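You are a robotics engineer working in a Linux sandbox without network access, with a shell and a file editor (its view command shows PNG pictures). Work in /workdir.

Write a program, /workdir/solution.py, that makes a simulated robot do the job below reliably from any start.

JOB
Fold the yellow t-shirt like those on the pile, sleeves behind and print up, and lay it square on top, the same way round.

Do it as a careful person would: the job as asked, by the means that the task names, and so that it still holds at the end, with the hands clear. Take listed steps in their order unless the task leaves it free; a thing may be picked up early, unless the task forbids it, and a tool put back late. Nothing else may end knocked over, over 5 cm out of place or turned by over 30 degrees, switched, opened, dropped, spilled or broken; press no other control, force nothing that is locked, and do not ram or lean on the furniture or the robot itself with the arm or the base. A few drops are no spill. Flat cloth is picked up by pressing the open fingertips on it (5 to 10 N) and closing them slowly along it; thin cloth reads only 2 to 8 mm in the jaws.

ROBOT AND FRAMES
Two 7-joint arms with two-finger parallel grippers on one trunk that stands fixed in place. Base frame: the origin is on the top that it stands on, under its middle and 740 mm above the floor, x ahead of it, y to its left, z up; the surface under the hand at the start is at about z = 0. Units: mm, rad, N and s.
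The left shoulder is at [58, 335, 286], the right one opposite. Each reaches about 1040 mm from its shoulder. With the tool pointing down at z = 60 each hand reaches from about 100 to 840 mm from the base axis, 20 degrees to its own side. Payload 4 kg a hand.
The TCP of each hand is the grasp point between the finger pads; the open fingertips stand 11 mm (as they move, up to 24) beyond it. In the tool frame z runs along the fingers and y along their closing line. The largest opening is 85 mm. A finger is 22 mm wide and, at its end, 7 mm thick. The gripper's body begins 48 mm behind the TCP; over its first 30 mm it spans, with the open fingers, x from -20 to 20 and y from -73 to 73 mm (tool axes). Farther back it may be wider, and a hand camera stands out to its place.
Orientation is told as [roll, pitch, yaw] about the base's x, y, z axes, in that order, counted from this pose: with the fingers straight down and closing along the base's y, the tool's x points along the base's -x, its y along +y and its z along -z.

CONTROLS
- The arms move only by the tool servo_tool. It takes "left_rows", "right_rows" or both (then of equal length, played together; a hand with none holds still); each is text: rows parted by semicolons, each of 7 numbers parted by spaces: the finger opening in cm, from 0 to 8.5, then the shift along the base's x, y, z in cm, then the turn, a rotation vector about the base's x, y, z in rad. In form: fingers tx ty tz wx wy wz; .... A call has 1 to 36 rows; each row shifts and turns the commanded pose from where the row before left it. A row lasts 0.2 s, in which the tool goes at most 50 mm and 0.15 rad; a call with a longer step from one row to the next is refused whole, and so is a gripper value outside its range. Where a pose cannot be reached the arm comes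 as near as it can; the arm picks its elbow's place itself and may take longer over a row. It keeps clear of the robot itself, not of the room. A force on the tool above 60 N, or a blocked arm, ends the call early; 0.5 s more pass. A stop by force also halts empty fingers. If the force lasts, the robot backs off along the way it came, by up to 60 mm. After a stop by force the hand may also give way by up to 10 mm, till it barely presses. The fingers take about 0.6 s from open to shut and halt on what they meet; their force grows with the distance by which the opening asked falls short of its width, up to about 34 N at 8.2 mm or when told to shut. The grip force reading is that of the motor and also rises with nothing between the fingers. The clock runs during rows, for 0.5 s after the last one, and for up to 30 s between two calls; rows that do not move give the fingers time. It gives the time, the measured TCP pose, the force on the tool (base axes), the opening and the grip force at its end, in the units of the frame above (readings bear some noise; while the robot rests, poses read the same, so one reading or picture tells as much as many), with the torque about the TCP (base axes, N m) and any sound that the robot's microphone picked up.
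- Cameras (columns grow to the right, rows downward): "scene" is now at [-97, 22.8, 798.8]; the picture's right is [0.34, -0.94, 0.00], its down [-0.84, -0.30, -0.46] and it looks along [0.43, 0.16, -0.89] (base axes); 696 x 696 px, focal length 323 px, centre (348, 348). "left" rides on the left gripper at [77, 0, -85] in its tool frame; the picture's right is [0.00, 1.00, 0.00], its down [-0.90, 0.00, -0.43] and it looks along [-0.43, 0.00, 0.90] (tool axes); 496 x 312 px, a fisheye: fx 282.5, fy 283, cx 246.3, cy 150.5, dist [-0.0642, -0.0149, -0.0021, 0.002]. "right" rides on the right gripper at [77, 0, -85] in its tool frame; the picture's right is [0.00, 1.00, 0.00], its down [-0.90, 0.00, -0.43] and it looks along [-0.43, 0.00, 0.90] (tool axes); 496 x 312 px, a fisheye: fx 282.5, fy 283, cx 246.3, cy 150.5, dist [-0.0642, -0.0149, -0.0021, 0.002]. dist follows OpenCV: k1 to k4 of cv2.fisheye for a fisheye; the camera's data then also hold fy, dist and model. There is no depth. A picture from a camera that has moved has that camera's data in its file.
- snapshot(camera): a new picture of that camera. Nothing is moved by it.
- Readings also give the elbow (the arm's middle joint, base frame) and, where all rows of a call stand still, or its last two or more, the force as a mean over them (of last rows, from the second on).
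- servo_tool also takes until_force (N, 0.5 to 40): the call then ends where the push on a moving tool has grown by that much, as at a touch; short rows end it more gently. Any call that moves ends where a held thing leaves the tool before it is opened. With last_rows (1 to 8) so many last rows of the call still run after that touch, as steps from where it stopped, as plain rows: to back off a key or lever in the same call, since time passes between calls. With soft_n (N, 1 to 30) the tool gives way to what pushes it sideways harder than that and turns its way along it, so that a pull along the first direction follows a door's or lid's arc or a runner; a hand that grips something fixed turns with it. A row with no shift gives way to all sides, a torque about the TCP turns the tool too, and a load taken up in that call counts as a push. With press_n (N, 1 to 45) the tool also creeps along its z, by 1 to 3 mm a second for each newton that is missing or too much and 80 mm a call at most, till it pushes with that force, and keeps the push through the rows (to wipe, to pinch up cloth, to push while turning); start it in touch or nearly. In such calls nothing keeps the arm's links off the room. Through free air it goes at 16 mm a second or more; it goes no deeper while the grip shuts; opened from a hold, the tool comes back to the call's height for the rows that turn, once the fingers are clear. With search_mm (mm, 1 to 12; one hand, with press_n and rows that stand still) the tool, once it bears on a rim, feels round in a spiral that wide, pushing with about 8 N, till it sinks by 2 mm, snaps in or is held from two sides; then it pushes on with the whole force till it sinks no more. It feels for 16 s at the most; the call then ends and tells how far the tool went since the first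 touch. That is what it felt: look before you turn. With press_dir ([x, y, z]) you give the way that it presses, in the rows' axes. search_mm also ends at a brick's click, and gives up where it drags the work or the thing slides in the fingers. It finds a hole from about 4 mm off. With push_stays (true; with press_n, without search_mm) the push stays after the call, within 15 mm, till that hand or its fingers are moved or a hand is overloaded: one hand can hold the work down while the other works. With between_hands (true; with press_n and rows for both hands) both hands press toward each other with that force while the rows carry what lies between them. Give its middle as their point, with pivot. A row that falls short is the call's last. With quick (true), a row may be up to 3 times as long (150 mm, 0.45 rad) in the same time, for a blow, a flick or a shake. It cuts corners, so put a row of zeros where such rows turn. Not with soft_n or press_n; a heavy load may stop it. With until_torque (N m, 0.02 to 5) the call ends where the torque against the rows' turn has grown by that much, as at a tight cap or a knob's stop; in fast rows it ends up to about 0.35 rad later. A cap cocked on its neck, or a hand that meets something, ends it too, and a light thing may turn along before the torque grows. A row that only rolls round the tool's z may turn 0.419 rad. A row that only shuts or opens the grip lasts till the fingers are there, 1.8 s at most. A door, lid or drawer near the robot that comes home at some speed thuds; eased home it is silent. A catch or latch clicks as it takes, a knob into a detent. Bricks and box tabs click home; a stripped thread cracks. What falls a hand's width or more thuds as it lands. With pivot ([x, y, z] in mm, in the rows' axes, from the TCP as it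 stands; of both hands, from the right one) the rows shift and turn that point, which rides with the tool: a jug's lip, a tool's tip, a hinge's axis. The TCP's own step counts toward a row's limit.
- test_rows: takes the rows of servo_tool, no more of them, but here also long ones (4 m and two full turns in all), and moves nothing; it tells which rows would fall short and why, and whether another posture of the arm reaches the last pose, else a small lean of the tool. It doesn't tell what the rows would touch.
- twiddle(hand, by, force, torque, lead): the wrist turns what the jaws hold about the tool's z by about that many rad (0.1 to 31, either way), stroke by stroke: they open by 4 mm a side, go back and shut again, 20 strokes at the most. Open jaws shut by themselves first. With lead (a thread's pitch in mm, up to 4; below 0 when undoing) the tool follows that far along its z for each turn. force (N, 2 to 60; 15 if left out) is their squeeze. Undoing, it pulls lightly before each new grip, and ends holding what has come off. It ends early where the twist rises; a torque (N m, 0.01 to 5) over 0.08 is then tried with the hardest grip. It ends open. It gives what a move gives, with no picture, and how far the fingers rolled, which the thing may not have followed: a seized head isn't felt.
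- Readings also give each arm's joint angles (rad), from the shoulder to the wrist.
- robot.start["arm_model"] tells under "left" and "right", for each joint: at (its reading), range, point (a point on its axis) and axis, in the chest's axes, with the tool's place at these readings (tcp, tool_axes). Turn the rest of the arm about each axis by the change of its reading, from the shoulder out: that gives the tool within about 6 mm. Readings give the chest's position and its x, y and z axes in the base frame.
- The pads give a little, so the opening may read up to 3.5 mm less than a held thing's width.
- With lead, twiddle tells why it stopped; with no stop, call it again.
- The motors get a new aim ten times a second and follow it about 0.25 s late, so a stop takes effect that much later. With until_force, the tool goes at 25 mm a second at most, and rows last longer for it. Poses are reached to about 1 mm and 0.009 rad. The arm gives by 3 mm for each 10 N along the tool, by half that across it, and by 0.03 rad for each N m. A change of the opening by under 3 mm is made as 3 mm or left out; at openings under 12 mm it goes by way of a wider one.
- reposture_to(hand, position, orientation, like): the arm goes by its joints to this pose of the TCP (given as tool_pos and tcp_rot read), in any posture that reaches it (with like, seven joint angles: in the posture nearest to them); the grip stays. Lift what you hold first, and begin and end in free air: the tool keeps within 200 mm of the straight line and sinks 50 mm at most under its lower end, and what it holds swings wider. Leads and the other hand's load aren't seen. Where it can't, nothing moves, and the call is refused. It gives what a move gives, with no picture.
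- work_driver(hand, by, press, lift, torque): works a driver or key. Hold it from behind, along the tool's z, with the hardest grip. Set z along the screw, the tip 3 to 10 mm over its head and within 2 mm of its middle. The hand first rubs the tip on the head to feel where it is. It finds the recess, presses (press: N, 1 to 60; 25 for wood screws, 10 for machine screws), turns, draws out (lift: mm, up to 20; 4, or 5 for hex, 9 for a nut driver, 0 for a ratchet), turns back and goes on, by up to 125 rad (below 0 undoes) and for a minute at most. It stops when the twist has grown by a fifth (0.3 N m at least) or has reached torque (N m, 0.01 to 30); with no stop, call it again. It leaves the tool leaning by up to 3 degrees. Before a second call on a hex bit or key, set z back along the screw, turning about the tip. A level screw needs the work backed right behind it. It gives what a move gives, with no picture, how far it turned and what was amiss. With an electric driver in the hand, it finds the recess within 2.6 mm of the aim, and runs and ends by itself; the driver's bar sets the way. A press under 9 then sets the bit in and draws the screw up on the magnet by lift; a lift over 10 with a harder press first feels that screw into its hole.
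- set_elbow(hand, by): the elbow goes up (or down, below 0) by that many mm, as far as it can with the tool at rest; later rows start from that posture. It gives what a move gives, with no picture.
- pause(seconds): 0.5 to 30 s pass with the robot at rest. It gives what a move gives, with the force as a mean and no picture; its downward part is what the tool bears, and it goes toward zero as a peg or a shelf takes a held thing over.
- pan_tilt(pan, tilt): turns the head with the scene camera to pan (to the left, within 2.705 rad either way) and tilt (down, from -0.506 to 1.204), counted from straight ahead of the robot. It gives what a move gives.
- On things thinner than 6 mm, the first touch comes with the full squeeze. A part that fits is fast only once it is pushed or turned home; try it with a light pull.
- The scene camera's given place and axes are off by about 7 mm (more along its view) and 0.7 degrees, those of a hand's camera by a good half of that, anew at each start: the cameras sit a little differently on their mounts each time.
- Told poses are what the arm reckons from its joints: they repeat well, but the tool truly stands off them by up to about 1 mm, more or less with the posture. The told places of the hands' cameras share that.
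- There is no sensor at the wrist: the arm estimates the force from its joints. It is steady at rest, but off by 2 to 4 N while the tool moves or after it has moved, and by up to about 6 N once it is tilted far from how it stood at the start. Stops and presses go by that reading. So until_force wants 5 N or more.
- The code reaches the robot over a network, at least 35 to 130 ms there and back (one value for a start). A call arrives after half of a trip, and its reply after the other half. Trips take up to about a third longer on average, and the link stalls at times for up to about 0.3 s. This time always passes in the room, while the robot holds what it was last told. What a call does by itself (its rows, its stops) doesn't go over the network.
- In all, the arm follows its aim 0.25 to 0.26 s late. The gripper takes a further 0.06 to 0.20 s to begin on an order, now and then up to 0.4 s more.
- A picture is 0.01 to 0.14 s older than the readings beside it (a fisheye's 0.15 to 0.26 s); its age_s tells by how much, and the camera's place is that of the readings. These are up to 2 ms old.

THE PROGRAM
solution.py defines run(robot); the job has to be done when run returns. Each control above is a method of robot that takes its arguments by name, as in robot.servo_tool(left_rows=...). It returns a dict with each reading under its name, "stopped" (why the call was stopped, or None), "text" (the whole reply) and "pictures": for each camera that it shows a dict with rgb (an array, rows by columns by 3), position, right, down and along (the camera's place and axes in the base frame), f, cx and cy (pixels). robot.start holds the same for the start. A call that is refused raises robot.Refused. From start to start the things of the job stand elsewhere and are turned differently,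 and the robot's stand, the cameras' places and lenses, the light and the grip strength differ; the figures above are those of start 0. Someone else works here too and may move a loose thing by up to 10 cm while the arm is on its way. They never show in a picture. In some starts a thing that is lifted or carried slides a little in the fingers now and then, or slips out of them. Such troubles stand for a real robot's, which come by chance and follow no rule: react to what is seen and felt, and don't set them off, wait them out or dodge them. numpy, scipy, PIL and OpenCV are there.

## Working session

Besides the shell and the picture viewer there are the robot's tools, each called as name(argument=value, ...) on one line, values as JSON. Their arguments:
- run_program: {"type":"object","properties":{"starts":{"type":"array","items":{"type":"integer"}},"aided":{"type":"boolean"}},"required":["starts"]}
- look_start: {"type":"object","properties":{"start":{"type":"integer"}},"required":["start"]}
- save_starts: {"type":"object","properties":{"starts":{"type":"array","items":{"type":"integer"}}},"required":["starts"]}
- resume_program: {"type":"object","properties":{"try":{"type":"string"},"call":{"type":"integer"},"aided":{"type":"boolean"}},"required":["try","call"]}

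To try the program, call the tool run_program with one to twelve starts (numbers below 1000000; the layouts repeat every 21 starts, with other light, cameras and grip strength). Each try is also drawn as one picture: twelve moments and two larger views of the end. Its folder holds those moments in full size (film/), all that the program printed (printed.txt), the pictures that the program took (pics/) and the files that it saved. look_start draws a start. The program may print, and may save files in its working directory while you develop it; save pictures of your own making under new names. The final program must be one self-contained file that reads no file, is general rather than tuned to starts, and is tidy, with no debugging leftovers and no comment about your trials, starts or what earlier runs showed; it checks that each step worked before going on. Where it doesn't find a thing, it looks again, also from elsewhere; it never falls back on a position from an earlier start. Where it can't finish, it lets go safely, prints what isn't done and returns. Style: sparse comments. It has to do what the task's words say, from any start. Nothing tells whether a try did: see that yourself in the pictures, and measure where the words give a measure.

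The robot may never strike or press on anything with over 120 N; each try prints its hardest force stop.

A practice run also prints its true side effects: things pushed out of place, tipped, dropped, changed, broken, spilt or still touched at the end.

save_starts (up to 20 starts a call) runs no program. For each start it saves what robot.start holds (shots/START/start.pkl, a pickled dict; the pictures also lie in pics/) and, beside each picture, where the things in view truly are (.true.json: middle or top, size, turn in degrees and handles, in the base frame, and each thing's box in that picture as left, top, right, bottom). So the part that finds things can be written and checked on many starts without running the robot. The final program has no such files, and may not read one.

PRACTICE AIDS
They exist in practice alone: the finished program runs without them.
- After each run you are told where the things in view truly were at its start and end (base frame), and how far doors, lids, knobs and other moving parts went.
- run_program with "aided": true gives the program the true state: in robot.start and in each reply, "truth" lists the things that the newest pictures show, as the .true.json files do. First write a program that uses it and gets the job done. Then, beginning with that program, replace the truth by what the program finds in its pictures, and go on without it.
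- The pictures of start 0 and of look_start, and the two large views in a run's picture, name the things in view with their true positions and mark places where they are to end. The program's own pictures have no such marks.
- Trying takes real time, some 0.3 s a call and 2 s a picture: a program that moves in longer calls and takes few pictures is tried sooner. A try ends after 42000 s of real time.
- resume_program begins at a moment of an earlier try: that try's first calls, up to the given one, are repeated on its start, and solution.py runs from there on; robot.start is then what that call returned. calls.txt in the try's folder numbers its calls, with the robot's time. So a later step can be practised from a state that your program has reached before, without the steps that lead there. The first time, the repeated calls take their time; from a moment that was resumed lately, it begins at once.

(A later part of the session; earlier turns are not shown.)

```bash
cd /workdir && python3 dev/sum.py 014 700
```

```text
0 #02t0 #03T7 #04H6 #05H4 #06H2 #07[FFGS0 0 26 x NO]H3 #08T1 <the pinch came up empty>#09T1 <the pinch came up empty> t 274.7 real 2190
1 #02t0 #03T0 #04T2 #05T6 #06H49 #07H6 <the pinch came up empty>#08H5 #09H5 <the pinch came up empty> t 331.1 real 2343
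2 #02t0 #03T1 #04T1 #05t0 #06T1 #07T1 #08H5 #09H11 <the shirt would not lie flat> t 338.4 real 2545
3 #02t1 #03T2 #04H2 #05[FFGS2 2 3 7 ]|F2 #06F2 #07G2 <the pinch came up empty>#08T2 {[101](left hand): blocked (upper arm on something outside); t}<stopped in row 8 (left hand): the >#09T2 {[110](left hand): blocked (upper arm on something outside); t}<stopped in row 8 (left hand): the >#10T2 {[119](left hand): blocked (upper arm on something outside); t}<stopped in row 8 (left hand): the >#11T2 {[127](left hand): blocked (upper arm on something outside); t}<stopped in row 8 (left hand): the ><stopped in row 8 (left hand): the > t 253.1 real 1530
4 #02t0 #03T1 #04T1 #05H1 <the pinch came up empty>#06H1 #07H3 #08[FFGS1 1 1 x NO]H7 #09H5 <the pinch came up empty> t 319.4 real 2377
5 #02t0 #03T2 #04H3 #05[FFGS1 1 3 7 ]|F1 #06F1 #07G2 #08S4  t 265.7 real 1960
7 #02t0 #03T1 #04T3 <the pinch came up empty>#05T1 #06Hx H5 #07H3 #08H9 <the pinch came up empty>#09[FFGS1 0 7 2 ]|F1 #10F0 #11G8 {[167](right hand): the held thing left the tool; the commande}<stopped in row 15 (right hand): th><stopped in row 15 (right hand): th> t 381.0 real 2428
9 #02t0 #03T0 #04T1 #05Hx H12 <the pinch came up empty>#06H14 <the pinch came up empty>#07H8 {[106](left hand): blocked (arm near the other arm); the comma}<stopped in row 1 (left hand): the ><REFUSED reposture_to it ><REFUSED reposture_to it ><REFUSED reposture_to it ><REFUSED reposture_to it >#08T1 <the pinch came up empty>#09H19 {[154](left hand): the held thing left the tool; the commanded}<stopped in row 22 (left hand): the><stopped in row 22 (left hand): the> t 414.8 real 2131
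12 #02t2 #03T1 #04T9 {[43](left hand): the held thing left the tool; the commanded}<stopped in row 21 (left hand): the><the shirt is not in sight><the shirt is not in sight><the shirt is not in sight><the shirt is not in sight><the shirt is not in sight><the shirt is not in sight> t 188.7 real 1065
15 #02t2 #03T1 #04H2 #05[FFGS0 0 22 2 ]|F0 #06F0 #07G10 #08S2  t 297.7 real 2036
16 #02t0 #03T0 #04Hx H6 {[49](left hand): blocked (arm near the other arm); the comma}<stopped in row 22 (left hand): the><REFUSED reposture_to it ><REFUSED reposture_to it ><REFUSED reposture_to it ><REFUSED reposture_to it ><REFUSED reposture_to it ><REFUSED reposture_to it ><REFUSED reposture_to it ><REFUSED reposture_to it ><REFUSED reposture_to it >#05Tx Tx Tx t2 #06T6 <the pinch came up empty>#07T1 #08T0 #09T0 <the pinch came up empty> t 405.5 real 2612
19 #02t0 #03T0 #04T5 <the pinch came up empty>#05H2 <the pinch came up empty>#06H2 #07[FFGS1 1 11 x NO]H0 #08[FFGS0 1 1 2 ]|F0 #09F1 #10G2 #11S2 <the pinch came up empty>#12t3 <the pinch came up empty><the pinch came up empty> t 413.0 real 2492
```

```bash
cd /workdir
R=runs/014_start; python3 dev/show.py -1.1 5 ${R}5/0[5678]_shirt.pkl ${R}5/*_end.pkl ${R}15/0[5678]_shirt.pkl ${R}15/*_end.pkl ${R}3/0[5678]_shirt.pkl ${R}7/11_shirt.pkl ${R}19/{08,09,10,11,12}_shirt.pkl
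```

```text
(no output)
```

View /workdir/v/a.png

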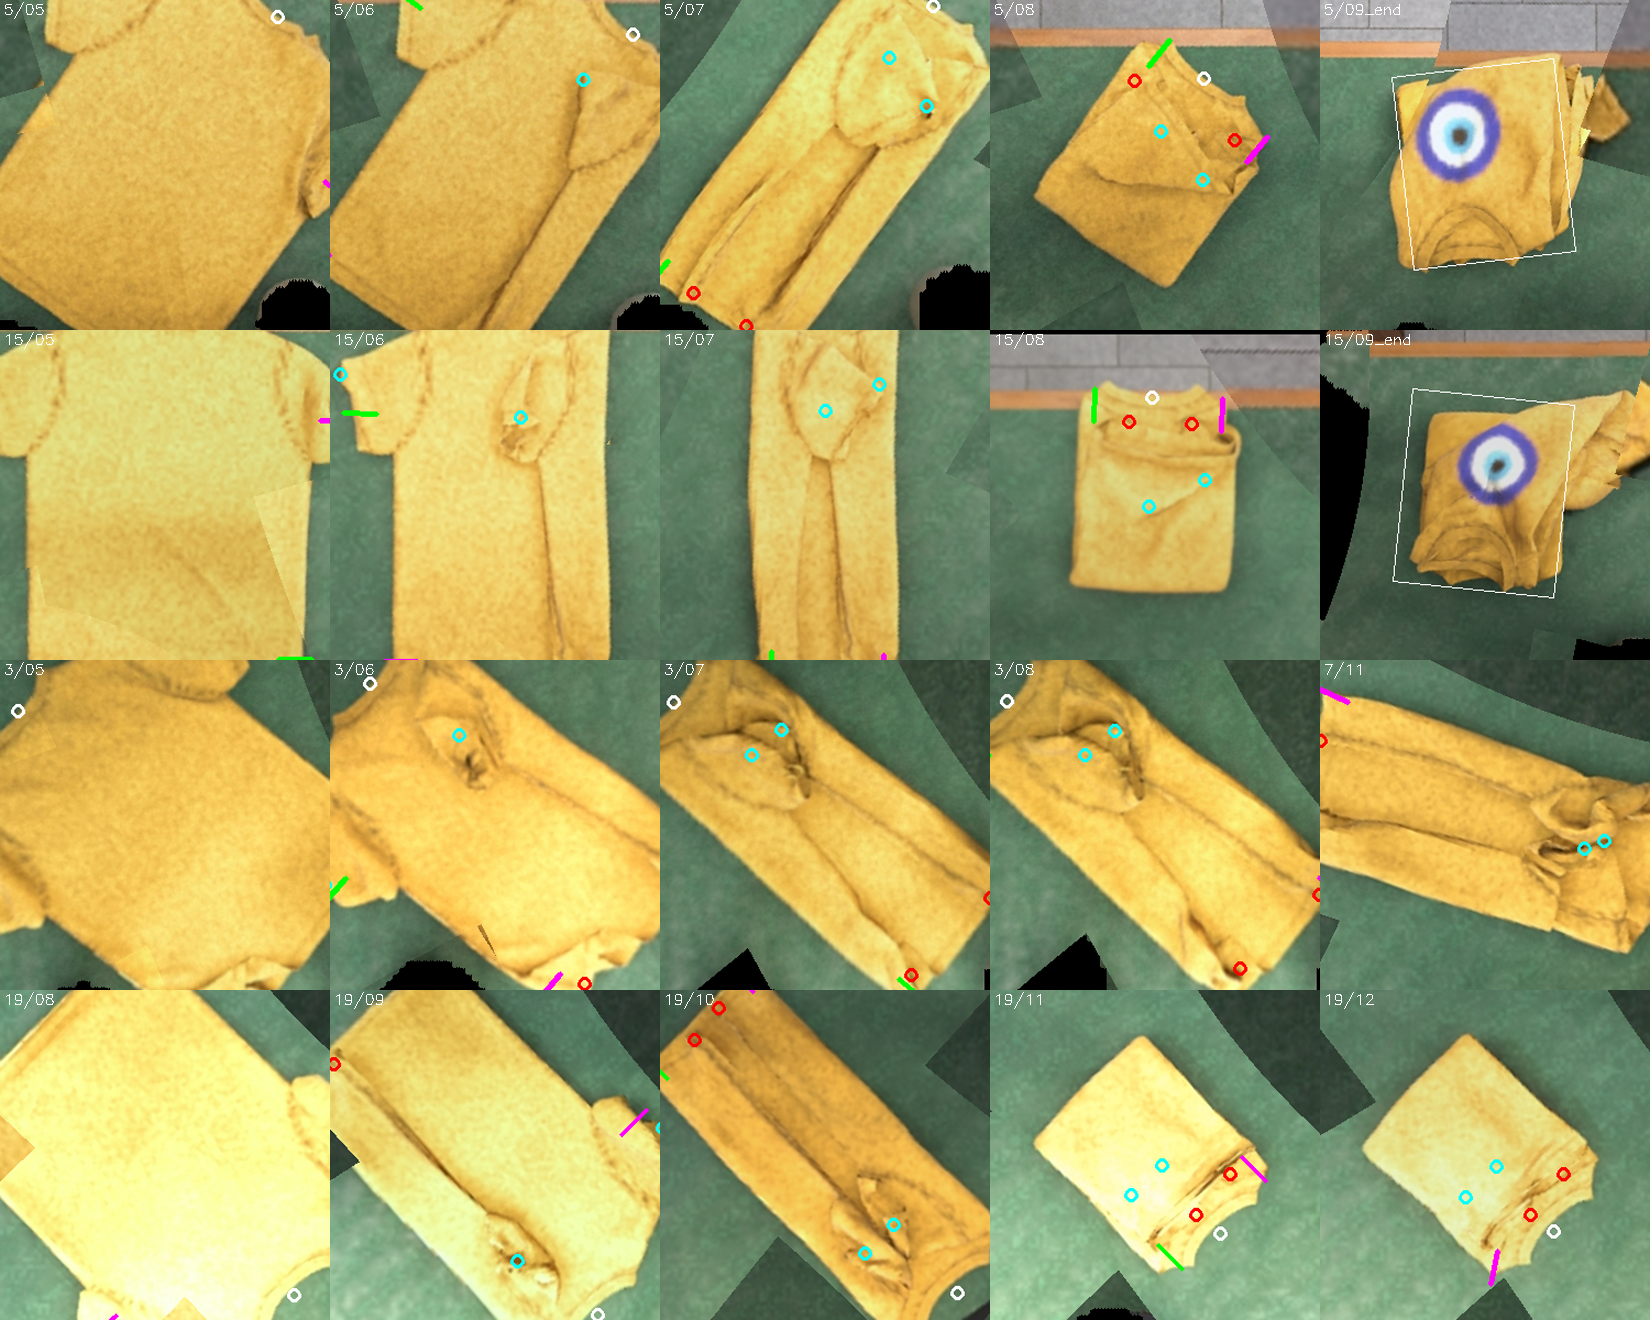

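```bash
cd /workdir && for s in 0 1 3 4 7 9 16 19; do grep -B3 "pinch came up" runs/014_start$s/log.txt | grep -E " 6p " | sed -E "s/^/$s /; s/ q7 [-0-9.]+//g; s/ el[0-9]+//g; s/t=[0-9.]+ \([0-9]+\)//" ; done; echo; cat runs/014_start*/log.txt | grep " 6p " | grep -oE " w[-0-9.]+" | tr -d w | sort -n | awk '{printf "%s ", $1}'
```

```text
0   [109]  6p l:[455 219   3] y-0.2 l[ 0. -0.] w2.0 F5 r:[112 -85   2] y-1.7 l[-0.  -0.1] w0.0 F5 
1   [95]  6p l:[256 455   3] y-0.8 l[-0.1  0. ] w2.3 F4 r:[530 381   8] y-1.0 l[0.6 0.3] w0.0 F3 
3   [90]  6p l:[  61 -189    7] y0.9 l[ 0.1 -0.3] w2.0 F6 r:[ 183 -293    9] y-1.0 l[-0.5  0.2] w0.0 F2 
4   [53]  6p l:[262 -71   2] y1.5 l[ 0. -0.] w3.1 F6 r:[526  33   4] y-0.3 l[ 0.1 -0. ] w0.8 F5 
7   [41]  6p l:[580 370  12] y1.6 l[ 0.3 -0.1] w0.0 F3 r:[164 245   6] y0.4 l[-0.1  0.4] w2.0 F6 
7   [125]  6p l:[287 445   9] y-0.7 l[-0.1  0. ] w1.6 F2 r:[555 392  12] y-0.9 l[0.6 0.4] w0.0 F1 
9   [73]  6p l:[264 456   5] y-2.6 l[-0.1  0. ] w0.0 F2 r:[129 200   5] y-0.3 l[0.  0.3] w1.6 F3 
9   [87]  6p l:[263 454   7] y0.6 l[-0.1 -0.1] w0.0 F3 r:[142 199   4] y-0.3 l[-0.   0.1] w1.6 F4 
9   [139]  6p l:[257 452   3] y-0.3 l[-0.1  0. ] w0.0 F2 r:[389  12   2] y0.1 l[0. 0.] w1.6 F8 
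16   [122]  6p l:[534 442   5] y-0.4 l[0.4 0. ] w0.0 F5 r:[359  34   3] y1.4 l[0. 0.] w2.4 F7 
19   [62]  6p l:[225 179   4] y-0.3 l[-0.1  0.1] w2.5 F5 r:[ 442 -261    2] y1.3 l[ 0. -0.] w0.0 F3 
19   [80]  6p l:[ 442 -259    2] y0.6 l[-0.  -0.1] w0.0 F4 r:[ 179 -147    6] y-1.4 l[-0.4  0.1] w2.9 F4 
19   [205]  6p l:[190 -32   7] y0.4 l[ 0. -0.] w0.0 F5 r:[ 291 -126    8] y-1.5 l[-0.1  0.1] w6.5 F9 
19   [224]  6p r:[199 -19   7] y0.2 l[-0.  0.] w0.7 F6 

0.0 0.0 0.0 0.0 0.0 0.0 0.0 0.0 0.0 0.0 0.0 0.0 0.7 0.8 1.2 1.2 1.2 1.2 1.4 1.5 1.6 1.6 1.6 1.6 1.6 1.6 1.7 1.7 1.7 2.0 2.0 2.0 2.0 2.0 2.0 2.0 2.0 2.0 2.0 2.0 2.0 2.0 2.0 2.0 2.0 2.0 2.0 2.0 2.0 2.0 2.0 2.0 2.0 2.0 2.0 2.0 2.1 2.2 2.3 2.3 2.3 2.3 2.3 2.3 2.3 2.3 2.3 2.3 2.3 2.3 2.3 2.3 2.4 2.4 2.4 2.4 2.4 2.4 2.4 2.4 2.4 2.4 2.4 2.4 2.4 2.4 2.5 2.5 2.5 2.5 2.5 2.5 2.5 2.5 2.5 2.6 2.6 2.6 2.6 2.7 2.7 2.7 2.7 2.7 2.7 2.7 2.7 2.7 2.7 2.8 2.8 2.8 2.8 2.8 2.8 2.8 2.9 2.9 2.9 2.9 2.9 2.9 3.1 3.1 3.1 3.1 3.1 3.1 3.1 3.1 3.1 3.1 3.1 3.2 3.2 3.2 3.2 3.2 3.2 3.2 3.2 3.2 3.2 3.3 3.3 3.5 3.6 3.6 3.6 3.6 3.6 3.6 3.6 3.6 3.6 3.6 3.6 3.6 3.6 4.0 4.0 4.3 4.4 4.4 4.5 5.6 6.5 
```

```bash
cd /workdir && R=runs/014_start; python3 dev/show.py 0.5 5 ${R}0/0[89]_shirt.pkl ${R}1/0[79]_shirt.pkl ${R}4/0[59]_shirt.pkl ${R}7/0[48]_shirt.pkl ${R}9/0[568]_shirt.pkl ${R}16/0[69]_shirt.pkl ${R}19/0[45]_shirt.pkl
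```

```text
(no output)
```

View /workdir/v/a.png

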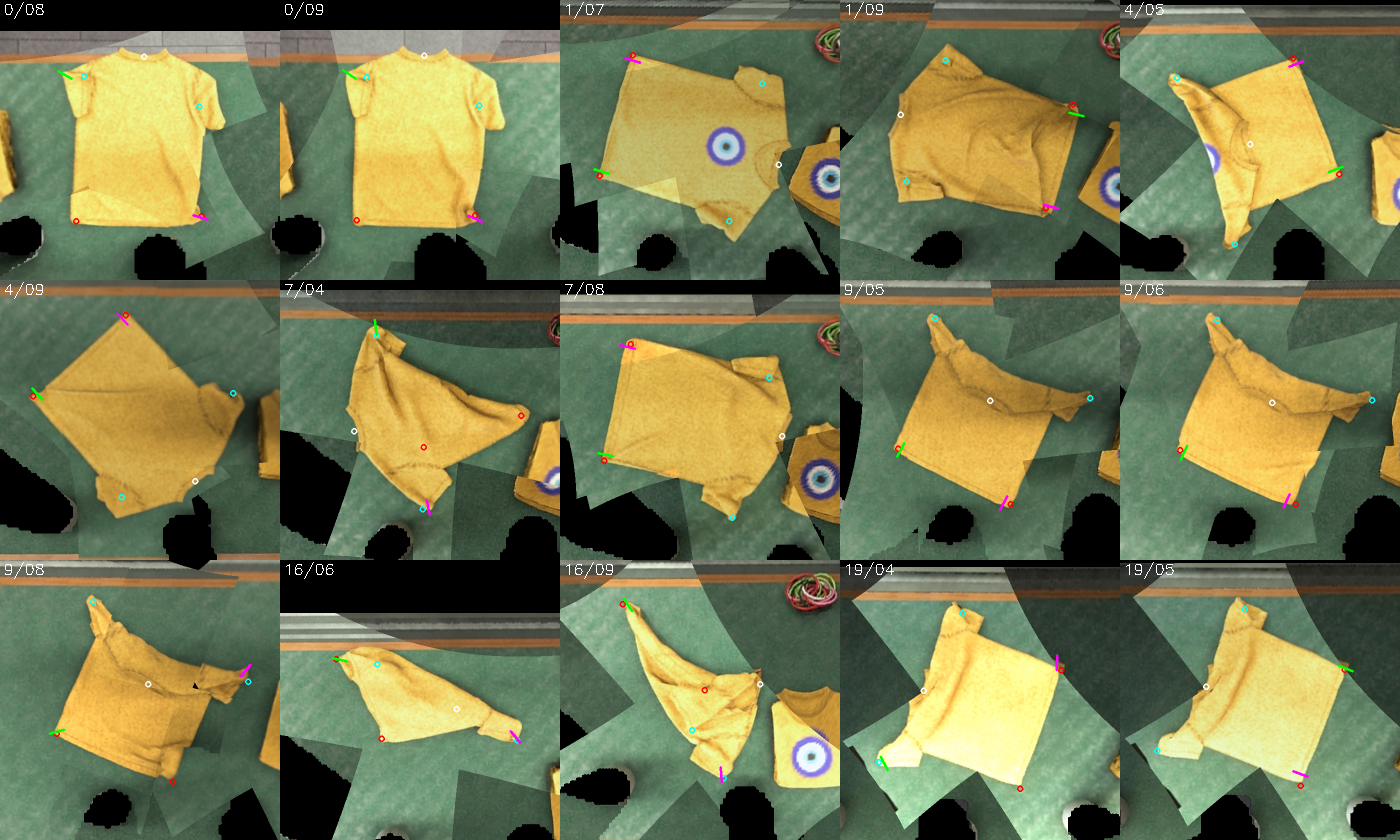

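```bash
cd /workdir && ls && wc -l src/* && cat /tmp/ed.py; cat build.sh
```

```text
__pycache__
build.sh
dev
pics
runs
sheet.py
shots
solution.py
src
start0
tv.py
v
  341 src/a_geom.py
  127 src/b_room.py
  412 src/c_arms.py
  180 src/d_cloth.py
  342 src/e_job.py
 1402 total
def sub(path, old, new, count=1):
    s=open(path).read(); assert s.count(old)>=1, (path, old[:60]); open(path,'w').write(s.replace(old,new,count))
def between(path, first, last, new):
    s=open(path).read(); a=s.index(first); b=s.index(last,a) if last else len(s); open(path,'w').write(s[:a]+new+s[b:])
A,B,C,D,E=['/workdir/src/'+n+'.py' for n in('a_geom','b_room','c_arms','d_cloth','e_job')]
#!/bin/bash
# build.sh [final] : concatenates src/*.py (+ dev/spy.py and optional extra files) into solution.py
cd /workdir
if [ "$1" = final ]; then cat src/*.py > solution.py; else cat src/*.py dev/spy.py "$@" > solution.py; fi
python3 -m py_compile solution.py && wc -l solution.py
```

```bash
cd /workdir && cat src/a_geom.py src/b_room.py
```

```text
"""Spread the crumpled t-shirt face down, fold it like those on the pile and lay it on top.

Lengths are in mm, in the base frame. A hand's pose is the array
[x, y, z of the fingertips, heading of the hand's camera side, lean x, lean y, opening],
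where the lean is the way the fingers point, times their angle from straight down.
"""
import contextlib
import itertools

import cv2
import numpy as np
from scipy import ndimage, optimize
from scipy.spatial.transform import Rotation

HANDS = ("left", "right")
OTHER = {"left": "right", "right": "left"}
SENSE = {"left": -1, "right": 1}
SHOULDER = {"left": np.array([60.0, 330.0, 286.0]), "right": np.array([60.0, -330.0, 286.0])}
UPPER_ARM, FOREARM, HAND, TIP = 421.0, 314.0, 334.0, 24.0
UP = np.array([0.0, 0.0, 1.0])

# The garment, as (u, v): across from its middle and up from its hem.
HALF_WIDTH, LENGTH = 155.0, 436.0
HALF_OUTLINE = np.array([(0, 0), (155, 0), (160, 259), (201, 255), (238, 332), (128, 395),
                         (63, 427), (50, 436), (25, 426), (0, 423)], float)
OUTLINE = np.vstack([HALF_OUTLINE, HALF_OUTLINE[-2:0:-1] * (-1, 1)])
PRINT_RADIUS = 48.0
# A folded one, as (u, v) from the middle of its print.
PACK_HALF_WIDTH, PACK_FOLD, PACK_SHOULDER, PACK_TOP, PACK_HEIGHT = 92.0, -74.0, 128.0, 146.0, 21.0


class Setback(Exception):
    """A step did not work, but the job can be taken up again."""


class Stuck(Exception):
    """The job cannot be finished."""


# ---------------------------------------------------------------- geometry

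def norm(v):
    return np.sqrt((np.asarray(v) ** 2).sum(-1))


def unit(v):
    return np.asarray(v) / (norm(v)[..., None] + 1e-9)


def dot(a, b):
    return (a * b).sum(-1)


def heading(v):
    return np.arctan2(v[..., 1], v[..., 0])


def way(angle):
    return np.stack([np.cos(angle), np.sin(angle)], -1)


def perp(v):
    return np.stack([-v[..., 1], v[..., 0]], -1)


def wrap(angle, period=2 * np.pi):
    return (angle + period / 2) % period - period / 2


def over(excess, scale):
    """Cost of going over a limit."""
    return (np.maximum(excess, 0) / scale) ** 2


def lifted(xy, z):
    xy = np.asarray(xy, float)
    return np.concatenate([xy, np.full(xy.shape[:-1] + (1,), float(z))], -1)


def grid(*axes):
    return np.stack(np.meshgrid(*axes, indexing="ij"), -1).reshape(-1, len(axes))


def along_line(points, step):
    """Evenly spaced points on a polyline."""
    points = np.asarray(points, float)
    run = np.r_[0, np.cumsum(norm(np.diff(points, axis=0)))]
    at = np.arange(0, run[-1], step)
    return np.stack([np.interp(at, run, column) for column in points.T], -1)


def gap_to_segment(p, a, b):
    share = np.clip(dot(p - a, b - a) / (dot(b - a, b - a) + 1e-9), 0, 1)
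    return norm(p - a - (b - a) * share[..., None])


class Frame:
    """A place and direction on the table, or an array of them; v runs toward the collar."""

    def __init__(self, origin, angle):
        self.origin, self.angle = np.asarray(origin, float), angle
        self.v = way(angle)
        self.u = perp(self.v)

    def __call__(self, u, v):
        return self.origin + self.u * u + self.v * v

    def __getitem__(self, index):
        return Frame(self.origin[index], self.angle[index])

    def world(self, uv):
        uv = np.asarray(uv, float)
        return self(uv[..., :1], uv[..., 1:])

    def local(self, xy):
        return np.stack([dot(xy - self.origin, self.u), dot(xy - self.origin, self.v)], -1)


# ---------------------------------------------------------------- arm model

BALL_RADII = np.array([18, 28, 28, 26, 26, 42, 42, 42, 48, 44, 44, 52, 48, 48, 55, 50, 50], float)
FINGERS, CAMERA, WRIST, ELBOW, MOVING = 0, slice(3, 5), 8, 11, 13


def pose(xy, z, yaw, opening=0.0, lean=(0.0, 0.0)):
    return np.array([xy[0], xy[1], z, yaw, lean[0], lean[1], opening], float)


def azimuth(hand, xy):
    return heading(np.asarray(xy)[..., :2] - SHOULDER[hand][:2])


def tool_axes(p):
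    angle = norm(p[..., 4:6])[..., None]
    toward, side = unit(p[..., 4:6]), way(p[..., 3])
    part = dot(side, toward)[..., None]
    x = np.concatenate([side + toward * part * (np.cos(angle) - 1), part * np.sin(angle)], -1)
    z = np.concatenate([toward * np.sin(angle), -np.cos(angle)], -1)
    return x, np.cross(z, x), z


def arm_balls(hand, p, sway=0.0):
    """Centres of the balls that stand for the arm, from the fingers down; the elbow sways from its highest place."""
    x, y, z = tool_axes(p)
    tip, shoulder = p[..., :3], SHOULDER[hand]
    wrist = tip - HAND * z
    span, out = norm(wrist - shoulder)[..., None], unit(wrist - shoulder)
    foot = (span ** 2 + UPPER_ARM ** 2 - FOREARM ** 2) / (2 * span)
    rise = np.sqrt(np.maximum(UPPER_ARM ** 2 - foot ** 2, 0))
    elbow = shoulder + out * foot + unit(UP - out * out[..., 2:]) * rise + sway
    knuckle, camera = tip - 95 * z, tip - 122 * z + 80 * x
    balls = [tip - 30 * z, knuckle + 42 * y, knuckle - 42 * y, camera + 26 * y, camera - 26 * y,
             tip - 150 * z, tip - 210 * z, tip - 275 * z,
             wrist, (2 * wrist + elbow) / 3, (wrist + 2 * elbow) / 3,
             elbow, (2 * elbow + shoulder) / 3, (elbow + 2 * shoulder) / 3,
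             shoulder, shoulder - 100 * UP, shoulder - 200 * UP]
    return np.stack(np.broadcast_arrays(*balls), -2)


def joint_cost(hand, p, balls):
    """How near a pose takes the joints to their ends."""
    wrist = balls[..., WRIST, :]
    span = wrist - SHOULDER[hand]
    bend = np.arccos(np.clip(dot(unit(wrist - balls[..., ELBOW, :]), unit(p[..., :3] - wrist)), -1, 1))
    return (over(norm(span) - 700, 9) + over(275 - norm(span), 8) + over(160 - norm(span[..., :2]), 12)
            + over(bend - 1.88, 0.04) + over(np.abs(p[..., 3] - heading(span)) - 2.55, 0.15))


def clash_cost(balls, others, radii):
    squares = ((balls[..., :MOVING, :] ** 2).sum(-1)[..., None] + (others ** 2).sum(-1)[..., None, :]
               - 2 * balls[..., :MOVING, :] @ np.swapaxes(others, -1, -2))
    gaps = np.sqrt(np.maximum(squares, 0)) - BALL_RADII[:MOVING, None] - radii
    return over(20 - gaps.min((-1, -2)), 9)


class Chain:
    """An arm's joints. The robot turns them as little as it can, so their course can be foreseen."""

    def __init__(self, model, chest):
        self.at, self.limits = np.array(model["at"]), np.array(model["range"])
        self.points = np.array([*model["point"], model["tcp"]]) + chest
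        self.axes, self.tool = unit(model["axis"]), np.array(model["tool_axes"])

    def place(self, joints):
        """A point on each joint and the TCP, the joints' axes, and the tool's axes."""
        turns = Rotation.from_rotvec(self.axes * (joints - self.at)[:, None]).as_matrix()
        turns = np.array(list(itertools.accumulate(turns, np.matmul)))
        links = (turns @ np.diff(self.points, axis=0)[..., None])[..., 0]
        return np.cumsum([self.points[0], *links], 0), (turns @ self.axes[..., None])[..., 0], self.tool @ turns[-1].T

    def course(self, joints, path):
        """The elbow's place and the strain on the joints at each node."""
        elbows, strain = [], []
        for a, b in zip([path[0], *path], path):
            count = 1 + int(max(norm(b[:3] - a[:3]) / 35, norm(b[3:6] - a[3:6]) / 0.2))
            poses = np.vstack([np.linspace(a, b, count + 1)[1:], b])
            for p, goal in zip(poses, np.stack(tool_axes(poses), 1)):
                points, axes, tool = self.place(joints)
                miss = np.r_[(p[:3] - TIP * goal[2] - points[-1]) / 1000, np.cross(tool, goal).sum(0) / 2]
                effect = np.c_[np.cross(axes, points[-1] - points[:-1]) / 1000, axes]
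                joints = joints + effect @ np.linalg.solve(effect.T @ effect + 1e-4 * np.eye(6), miss)
            elbows.append(points[3])
            strain.append(over(np.abs(joints - self.limits.mean(1)) - np.ptp(self.limits, axis=1) / 2 + 0.1, 0.03).sum())
        return np.array(elbows), np.array(strain)


# ---------------------------------------------------------------- pictures

FELT = np.array([-0.27, 0.23])


def project(camera, points):
    """Pixel columns and rows of points; the camera's place and axes may be arrays."""
    ray = points - np.asarray(camera["position"], float)
    x, y, z = (dot(ray, np.asarray(camera[axis], float)) for axis in ("right", "down", "along"))
    off = np.hypot(x, y) + 1e-9
    angle = np.minimum(np.arctan2(off, z), 1.4)
    if camera.get("model") == "fisheye":
        radius = angle * (1 + sum(k * angle ** (2 * i + 2) for i, k in enumerate(camera["dist"])))
    else:
        radius = np.tan(angle)
    return (camera["cx"] + camera["f"] * radius * x / off,
            camera["cy"] + camera.get("fy", camera["f"]) * radius * y / off)


def in_sight(camera, column, row):
    """Inside the picture, and in a hand's picture not behind its open fingers."""
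    rows, columns = camera["rgb"].shape[:2]
    inside = (column > 2) & (column < columns - 3) & (row > 2) & (row < rows - 3)
    if camera.get("model") == "fisheye":
        aside = np.abs(column - camera["cx"])
        inside &= (aside < 205) & ((row < camera["cy"] + 30) | (aside < 76))
    return inside


def unhidden(camera, points):
    """Which points are not behind the robot, given as rows of x, y, z, radius."""
    eye, robot = np.asarray(camera["position"], float), camera["robot"]
    reach = norm(robot[:, :3] - eye)
    cone = np.sqrt(1 - np.minimum((robot[:, 3] + 8) / reach, 0.9) ** 2)
    rays = points - eye
    return ~((unit(rays) @ unit(robot[:, :3] - eye).T > cone) & (norm(rays)[..., None] > reach - 50)).any(-1)


def sharpness(camera, points):
    """How well a camera shows points of the table: 1 straight below it from 400 mm."""
    ray = np.asarray(camera["position"], float) - points
    return 400 * ray[..., 2] ** 2 / norm(ray) ** 3


def chroma(rgb):
    logs = np.log(rgb.astype(np.float32) + 4)
    return logs[..., 0] - logs[..., 1], logs[..., 1] - logs[..., 2]


def balanced(rgb):
    """The picture with its colour cast taken out, going by the felt."""
    red, green = chroma(rgb[::4, ::4])
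    felt = (red < -0.12) & (green > 0) & (rgb[::4, ::4, 1] > 50)
    if felt.mean() < 0.03:
        return rgb
    gains = np.exp([FELT[0] - np.median(red[felt]), 0, np.median(green[felt]) - FELT[1]])
    return (rgb * gains / gains.max()).astype(np.uint8)


def disc(radius):
    return cv2.getStructuringElement(cv2.MORPH_ELLIPSE, (2 * int(radius) + 1,) * 2)


def pieces(mask, least):
    """The connected parts of a mask that have at least so many pixels, largest first."""
    _, labels, stats, _ = cv2.connectedComponentsWithStats(mask.astype(np.uint8))
    areas = stats[1:, cv2.CC_STAT_AREA]
    return [labels == i + 1 for i in np.argsort(-areas) if areas[i] >= least]


class TopView:
    """A level plane as seen from straight above, pieced together from pictures."""

    def __init__(self, low, high, z, step):
        self.low, self.z, self.step = np.asarray(low, float), z, step
        xy = np.meshgrid(np.arange(low[0], high[0], step), np.arange(low[1], high[1], step))
        self.xy = np.stack(xy, -1).astype(np.float32)
        self.rgb = np.zeros(self.xy.shape[:2] + (3,), np.uint8)
        self.quality = np.zeros(self.xy.shape[:2], np.float32)

    def add(self, camera, weight=1.0):
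        points = lifted(self.xy, self.z)
        column, row = (a.astype(np.float32) for a in project(camera, points))
        skip = max(int(8 / self.step), 1)
        clear = cv2.resize(unhidden(camera, points[::skip, ::skip]).astype(np.uint8), self.quality.shape[::-1])
        quality = weight * sharpness(camera, points) * in_sight(camera, column, row) * clear
        better = quality > self.quality * 1.5
        self.rgb[better] = cv2.remap(camera["rgb"], column, row, cv2.INTER_CUBIC)[better]
        self.quality[better] = quality[better]
        return better

    def pixel(self, xy):
        return (np.asarray(xy, float) - self.low) / self.step

    def read(self, image, xy):
        where = self.pixel(xy)
        return ndimage.map_coordinates(image, [where[..., 1], where[..., 0]], np.float32, order=1, mode="nearest")

    def polygon(self, xy):
        mask = np.zeros(self.quality.shape, np.uint8)
        return cv2.fillPoly(mask, [np.round(self.pixel(xy)).astype(np.int32)], 1) > 0

    def grown(self, mask, by):
        return self.distance(mask) <= by

    def distance(self, mask):
        """Signed distance from a mask, below zero inside it."""
        inside = mask.astype(np.uint8)
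        pixels = cv2.distanceTransform(1 - inside, cv2.DIST_L2, 5) - cv2.distanceTransform(inside, cv2.DIST_L2, 5)
        return self.step * np.clip(pixels, -1e4, 1e4)

    def colours(self):
        return chroma(cv2.GaussianBlur(self.rgb, (0, 0), max(0.6, 1.2 / self.step)))

    def yellow(self):
        red, green = self.colours()
        plain = (red > -0.07) & (green > 0.39) & (green - 1.3 * red > 0.28) & (self.rgb[..., 0] > 45)
        glaring = (self.rgb[..., :2].min(-1) > 212) & (green > 0.2) & (green - 2 * red > 0.2)
        return plain | glaring

    def blue(self):
        red, green = self.colours()
        return (green < -0.25) & (np.abs(red - 0.05) < 0.4) & (self.rgb[..., 2] > 60)

    def hull(self, points):
        return self.polygon(cv2.convexHull(np.float32(points))[:, 0])

    def garments(self):
        """Yellow cloth together with its prints."""
        cloth = self.yellow()
        near = self.grown(cloth, 9)
        for ring in pieces(self.blue(), 120 / self.step ** 2):
            if near[ring].mean() > 0.15:
                cloth |= self.grown(self.hull(self.xy[ring]), 2)
        return cv2.morphologyEx(cloth.astype(np.uint8), cv2.MORPH_CLOSE, disc(2.6 / self.step)) > 0


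# ---------------------------------------------------------------- the room

MAST = np.array([(0, 0, 20, 54), (0, 0, 90, 32), (0, 0, 150, 32), (0, 0, 210, 32), (5, 0, 270, 34),
                 (-50, 0, 330, 30), (-70, 0, 400, 30), (-85, 0, 470, 30)], float)
RIM = 22.0


class Room:
    """The table, what stands round it and what lies on it."""

    def __init__(self, pictures):
        view = TopView((-700, -1150), (1100, 1150), 0, 4)
        for picture in pictures:
            view.add(picture)
        red, green = view.colours()
        greenish = (red < -0.12) & (green > 0.08) & (norm(view.xy - (250, 0)) < 400)
        if greenish.sum() < 2000:
            raise Stuck("the table is not in sight")
        unlike = np.hypot(red - np.median(red[greenish]), green - np.median(green[greenish]))
        felt = cv2.morphologyEx((unlike < 0.13).astype(np.uint8), cv2.MORPH_OPEN, disc(2))
        parts = [part for part in pieces(felt, 600) if np.median(unlike[part]) < 0.075]
        centre, size, turn = cv2.minAreaRect(view.xy[np.any(parts, 0)])
        angle = np.radians(turn) + (size[0] < size[1]) * np.pi / 2
        self.normals = way(angle + np.arange(4) * np.pi / 2)
        self.edges = self.normals @ centre + np.tile([max(size), min(size)], 2) / 2
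        corners = cv2.boxPoints((centre, size, turn))
        self.low, self.high = corners.min(0) - 80, corners.max(0) + 80

        # A long side counts as walled unless grey floor shows beyond it; a near wall takes on the felt's green.
        tint = [self.tint_beyond(view, green - red, side) for side in (1, 3)]
        self.open = np.array([False, tint[0] < tint[1] - 0.08, False, tint[1] < tint[0] - 0.08])
        self.walls = self.edges + np.where(self.open, 400, [130, 32, 130, 32])

        bare = ~view.grown(view.quality == 0, 16) & (self.beyond_edge(view.xy).max(-1) < -14)
        for garment in pieces(view.yellow(), 250):
            bare &= ~view.grown(view.hull(view.xy[garment]), 30)
        coloured = bare & (unlike > 0.3) & (np.hypot(red, green) > 0.3)
        self.clutter = [view.xy[part] for part in pieces(view.grown(coloured, 12), 150)]

        self.map = TopView(self.low - 200, self.high + 200, 0, 10)
        self.pile = None
        self.chart()

    def beyond_edge(self, xy):
        return xy @ self.normals.T - self.edges

    def tint_beyond(self, view, greenness, side):
        band = Frame(self.normals[side] * self.edges[side], heading(self.normals[side]))
        places = band.world(grid(np.arange(-450, 450, 10), np.arange(50, 200, 10)))
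        places = places[view.read(view.quality, places) > 0.01]
        return np.median(view.read(greenness, places)) if len(places) > 100 else np.nan

    def note_pile(self, pile, top):
        self.pile, self.pile_top = pile, top
        self.chart()

    def pile_outline(self, margin=0.0):
        side = PACK_HALF_WIDTH + margin
        return self.pile.world([(-side, PACK_FOLD - margin), (side, PACK_FOLD - margin),
                                (side, PACK_TOP + margin), (-side, PACK_TOP + margin)])

    def chart(self):
        """Maps of how high things stand, and of what it costs to let cloth lie at a place and to pinch it there."""
        xy = self.map.xy
        taken = norm(xy - MAST[0, :2]) < 58
        for hand in HANDS:
            taken |= norm(xy - SHOULDER[hand][:2]) < 50
        self.height = np.full(taken.shape, -50.0, np.float32)
        things = [(points, 25) for points in self.clutter]
        if self.pile is not None:
            things.append((self.pile_outline(3), self.pile_top))
        for points, top in things:
            taken |= self.map.hull(points)
            self.height[self.map.grown(self.map.hull(points), 25)] = top
        room, beyond = self.map.distance(taken), self.beyond_edge(xy)
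        self.cloth_cost = (over(32 - room, 20) + over(70 - xy[..., 0], 90)
                           + over(beyond - np.where(self.open, 5, -15), np.where(self.open, 50, 18)).sum(-1))
        self.pinch_cost = over(70 - room, 22) + over(beyond + np.where(self.open, 15, 45), 20).sum(-1)

    def lookup(self, table, xy):
        where = np.clip(np.round(self.map.pixel(xy)).astype(int), 0, np.array(table.shape[1::-1]) - 1)
        return table[where[..., 1], where[..., 0]]

    def intrusion(self, balls):
        """How far an arm reaches into the margin kept from the walls and the table top."""
        moving, radii = balls[..., :MOVING - 1, :], BALL_RADII[:MOVING - 1]
        walls = (moving[..., :2] @ self.normals.T - self.walls).max(-1) + radii
        return np.maximum(walls.max(-1), (radii + 25 - moving[..., 2])[..., 1:].max(-1))

    def pose_cost(self, hand, p, balls):
        fixed = np.vstack([MAST, [(*SHOULDER[OTHER[hand]][:2], z, 52) for z in (46, 126, 206, 286)]])
        gripper = balls[..., :WRIST - 3, :]
        sunk = self.lookup(self.height, gripper[..., :2]) + BALL_RADII[:WRIST - 3] - gripper[..., 2]
        return (joint_cost(hand, p, balls) + over(self.intrusion(balls), 4) + over(sunk.max(-1) + 6, 3)
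                + clash_cost(balls, fixed[:, :3], fixed[:, 3]))


# ---------------------------------------------------------------- the pile

def pack_match(view, yellow, centre, angles):
    """How well the outline of a folded shirt round this print fits, for each angle."""
    side = [(s * PACK_HALF_WIDTH, v, s, 0) for s in (-1, 1) for v in np.arange(PACK_FOLD + 10, PACK_SHOULDER - 10, 8)]
    fold = [(u, PACK_FOLD, 0, -1) for u in np.arange(-80, 81, 8)]
    top = [(u, PACK_TOP - 8, 0, 2) for u in np.arange(-60, 61, 12)]
    rim = np.array(side + fold + top)
    frames = Frame(centre, angles[:, None])
    return np.mean([np.sign(-d) * view.read(yellow, frames.world(rim[:, :2] + d * rim[:, 2:])).mean(1)
                    for d in (-14, -8, -3, 3, 8, 14)], 0) * 2


def find_packs(view):
    """Folded shirts with their print up, as (match, frame at the print, radius of the print)."""
    yellow, found = view.garments().astype(np.float32), []
    blue = cv2.morphologyEx(view.blue().astype(np.uint8), cv2.MORPH_CLOSE, disc(5 / view.step))
    for ring in pieces(blue, 1200 / view.step ** 2):
        hull = cv2.convexHull(view.xy[ring])
        moments = cv2.moments(hull)
        radius = np.sqrt(moments["m00"] / np.pi)
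        if not 0.8 < radius / PRINT_RADIUS < 1.3:
            continue
        centre = np.array([moments["m10"], moments["m01"]]) / moments["m00"]
        angles = np.radians(np.arange(0, 360, 0.5))
        match = ndimage.gaussian_filter1d(pack_match(view, yellow, centre, angles), 3, mode="wrap")
        found.append((match.max(), Frame(centre, angles[match.argmax()]), radius))
    return sorted(found, key=lambda pack: -pack[0])
```

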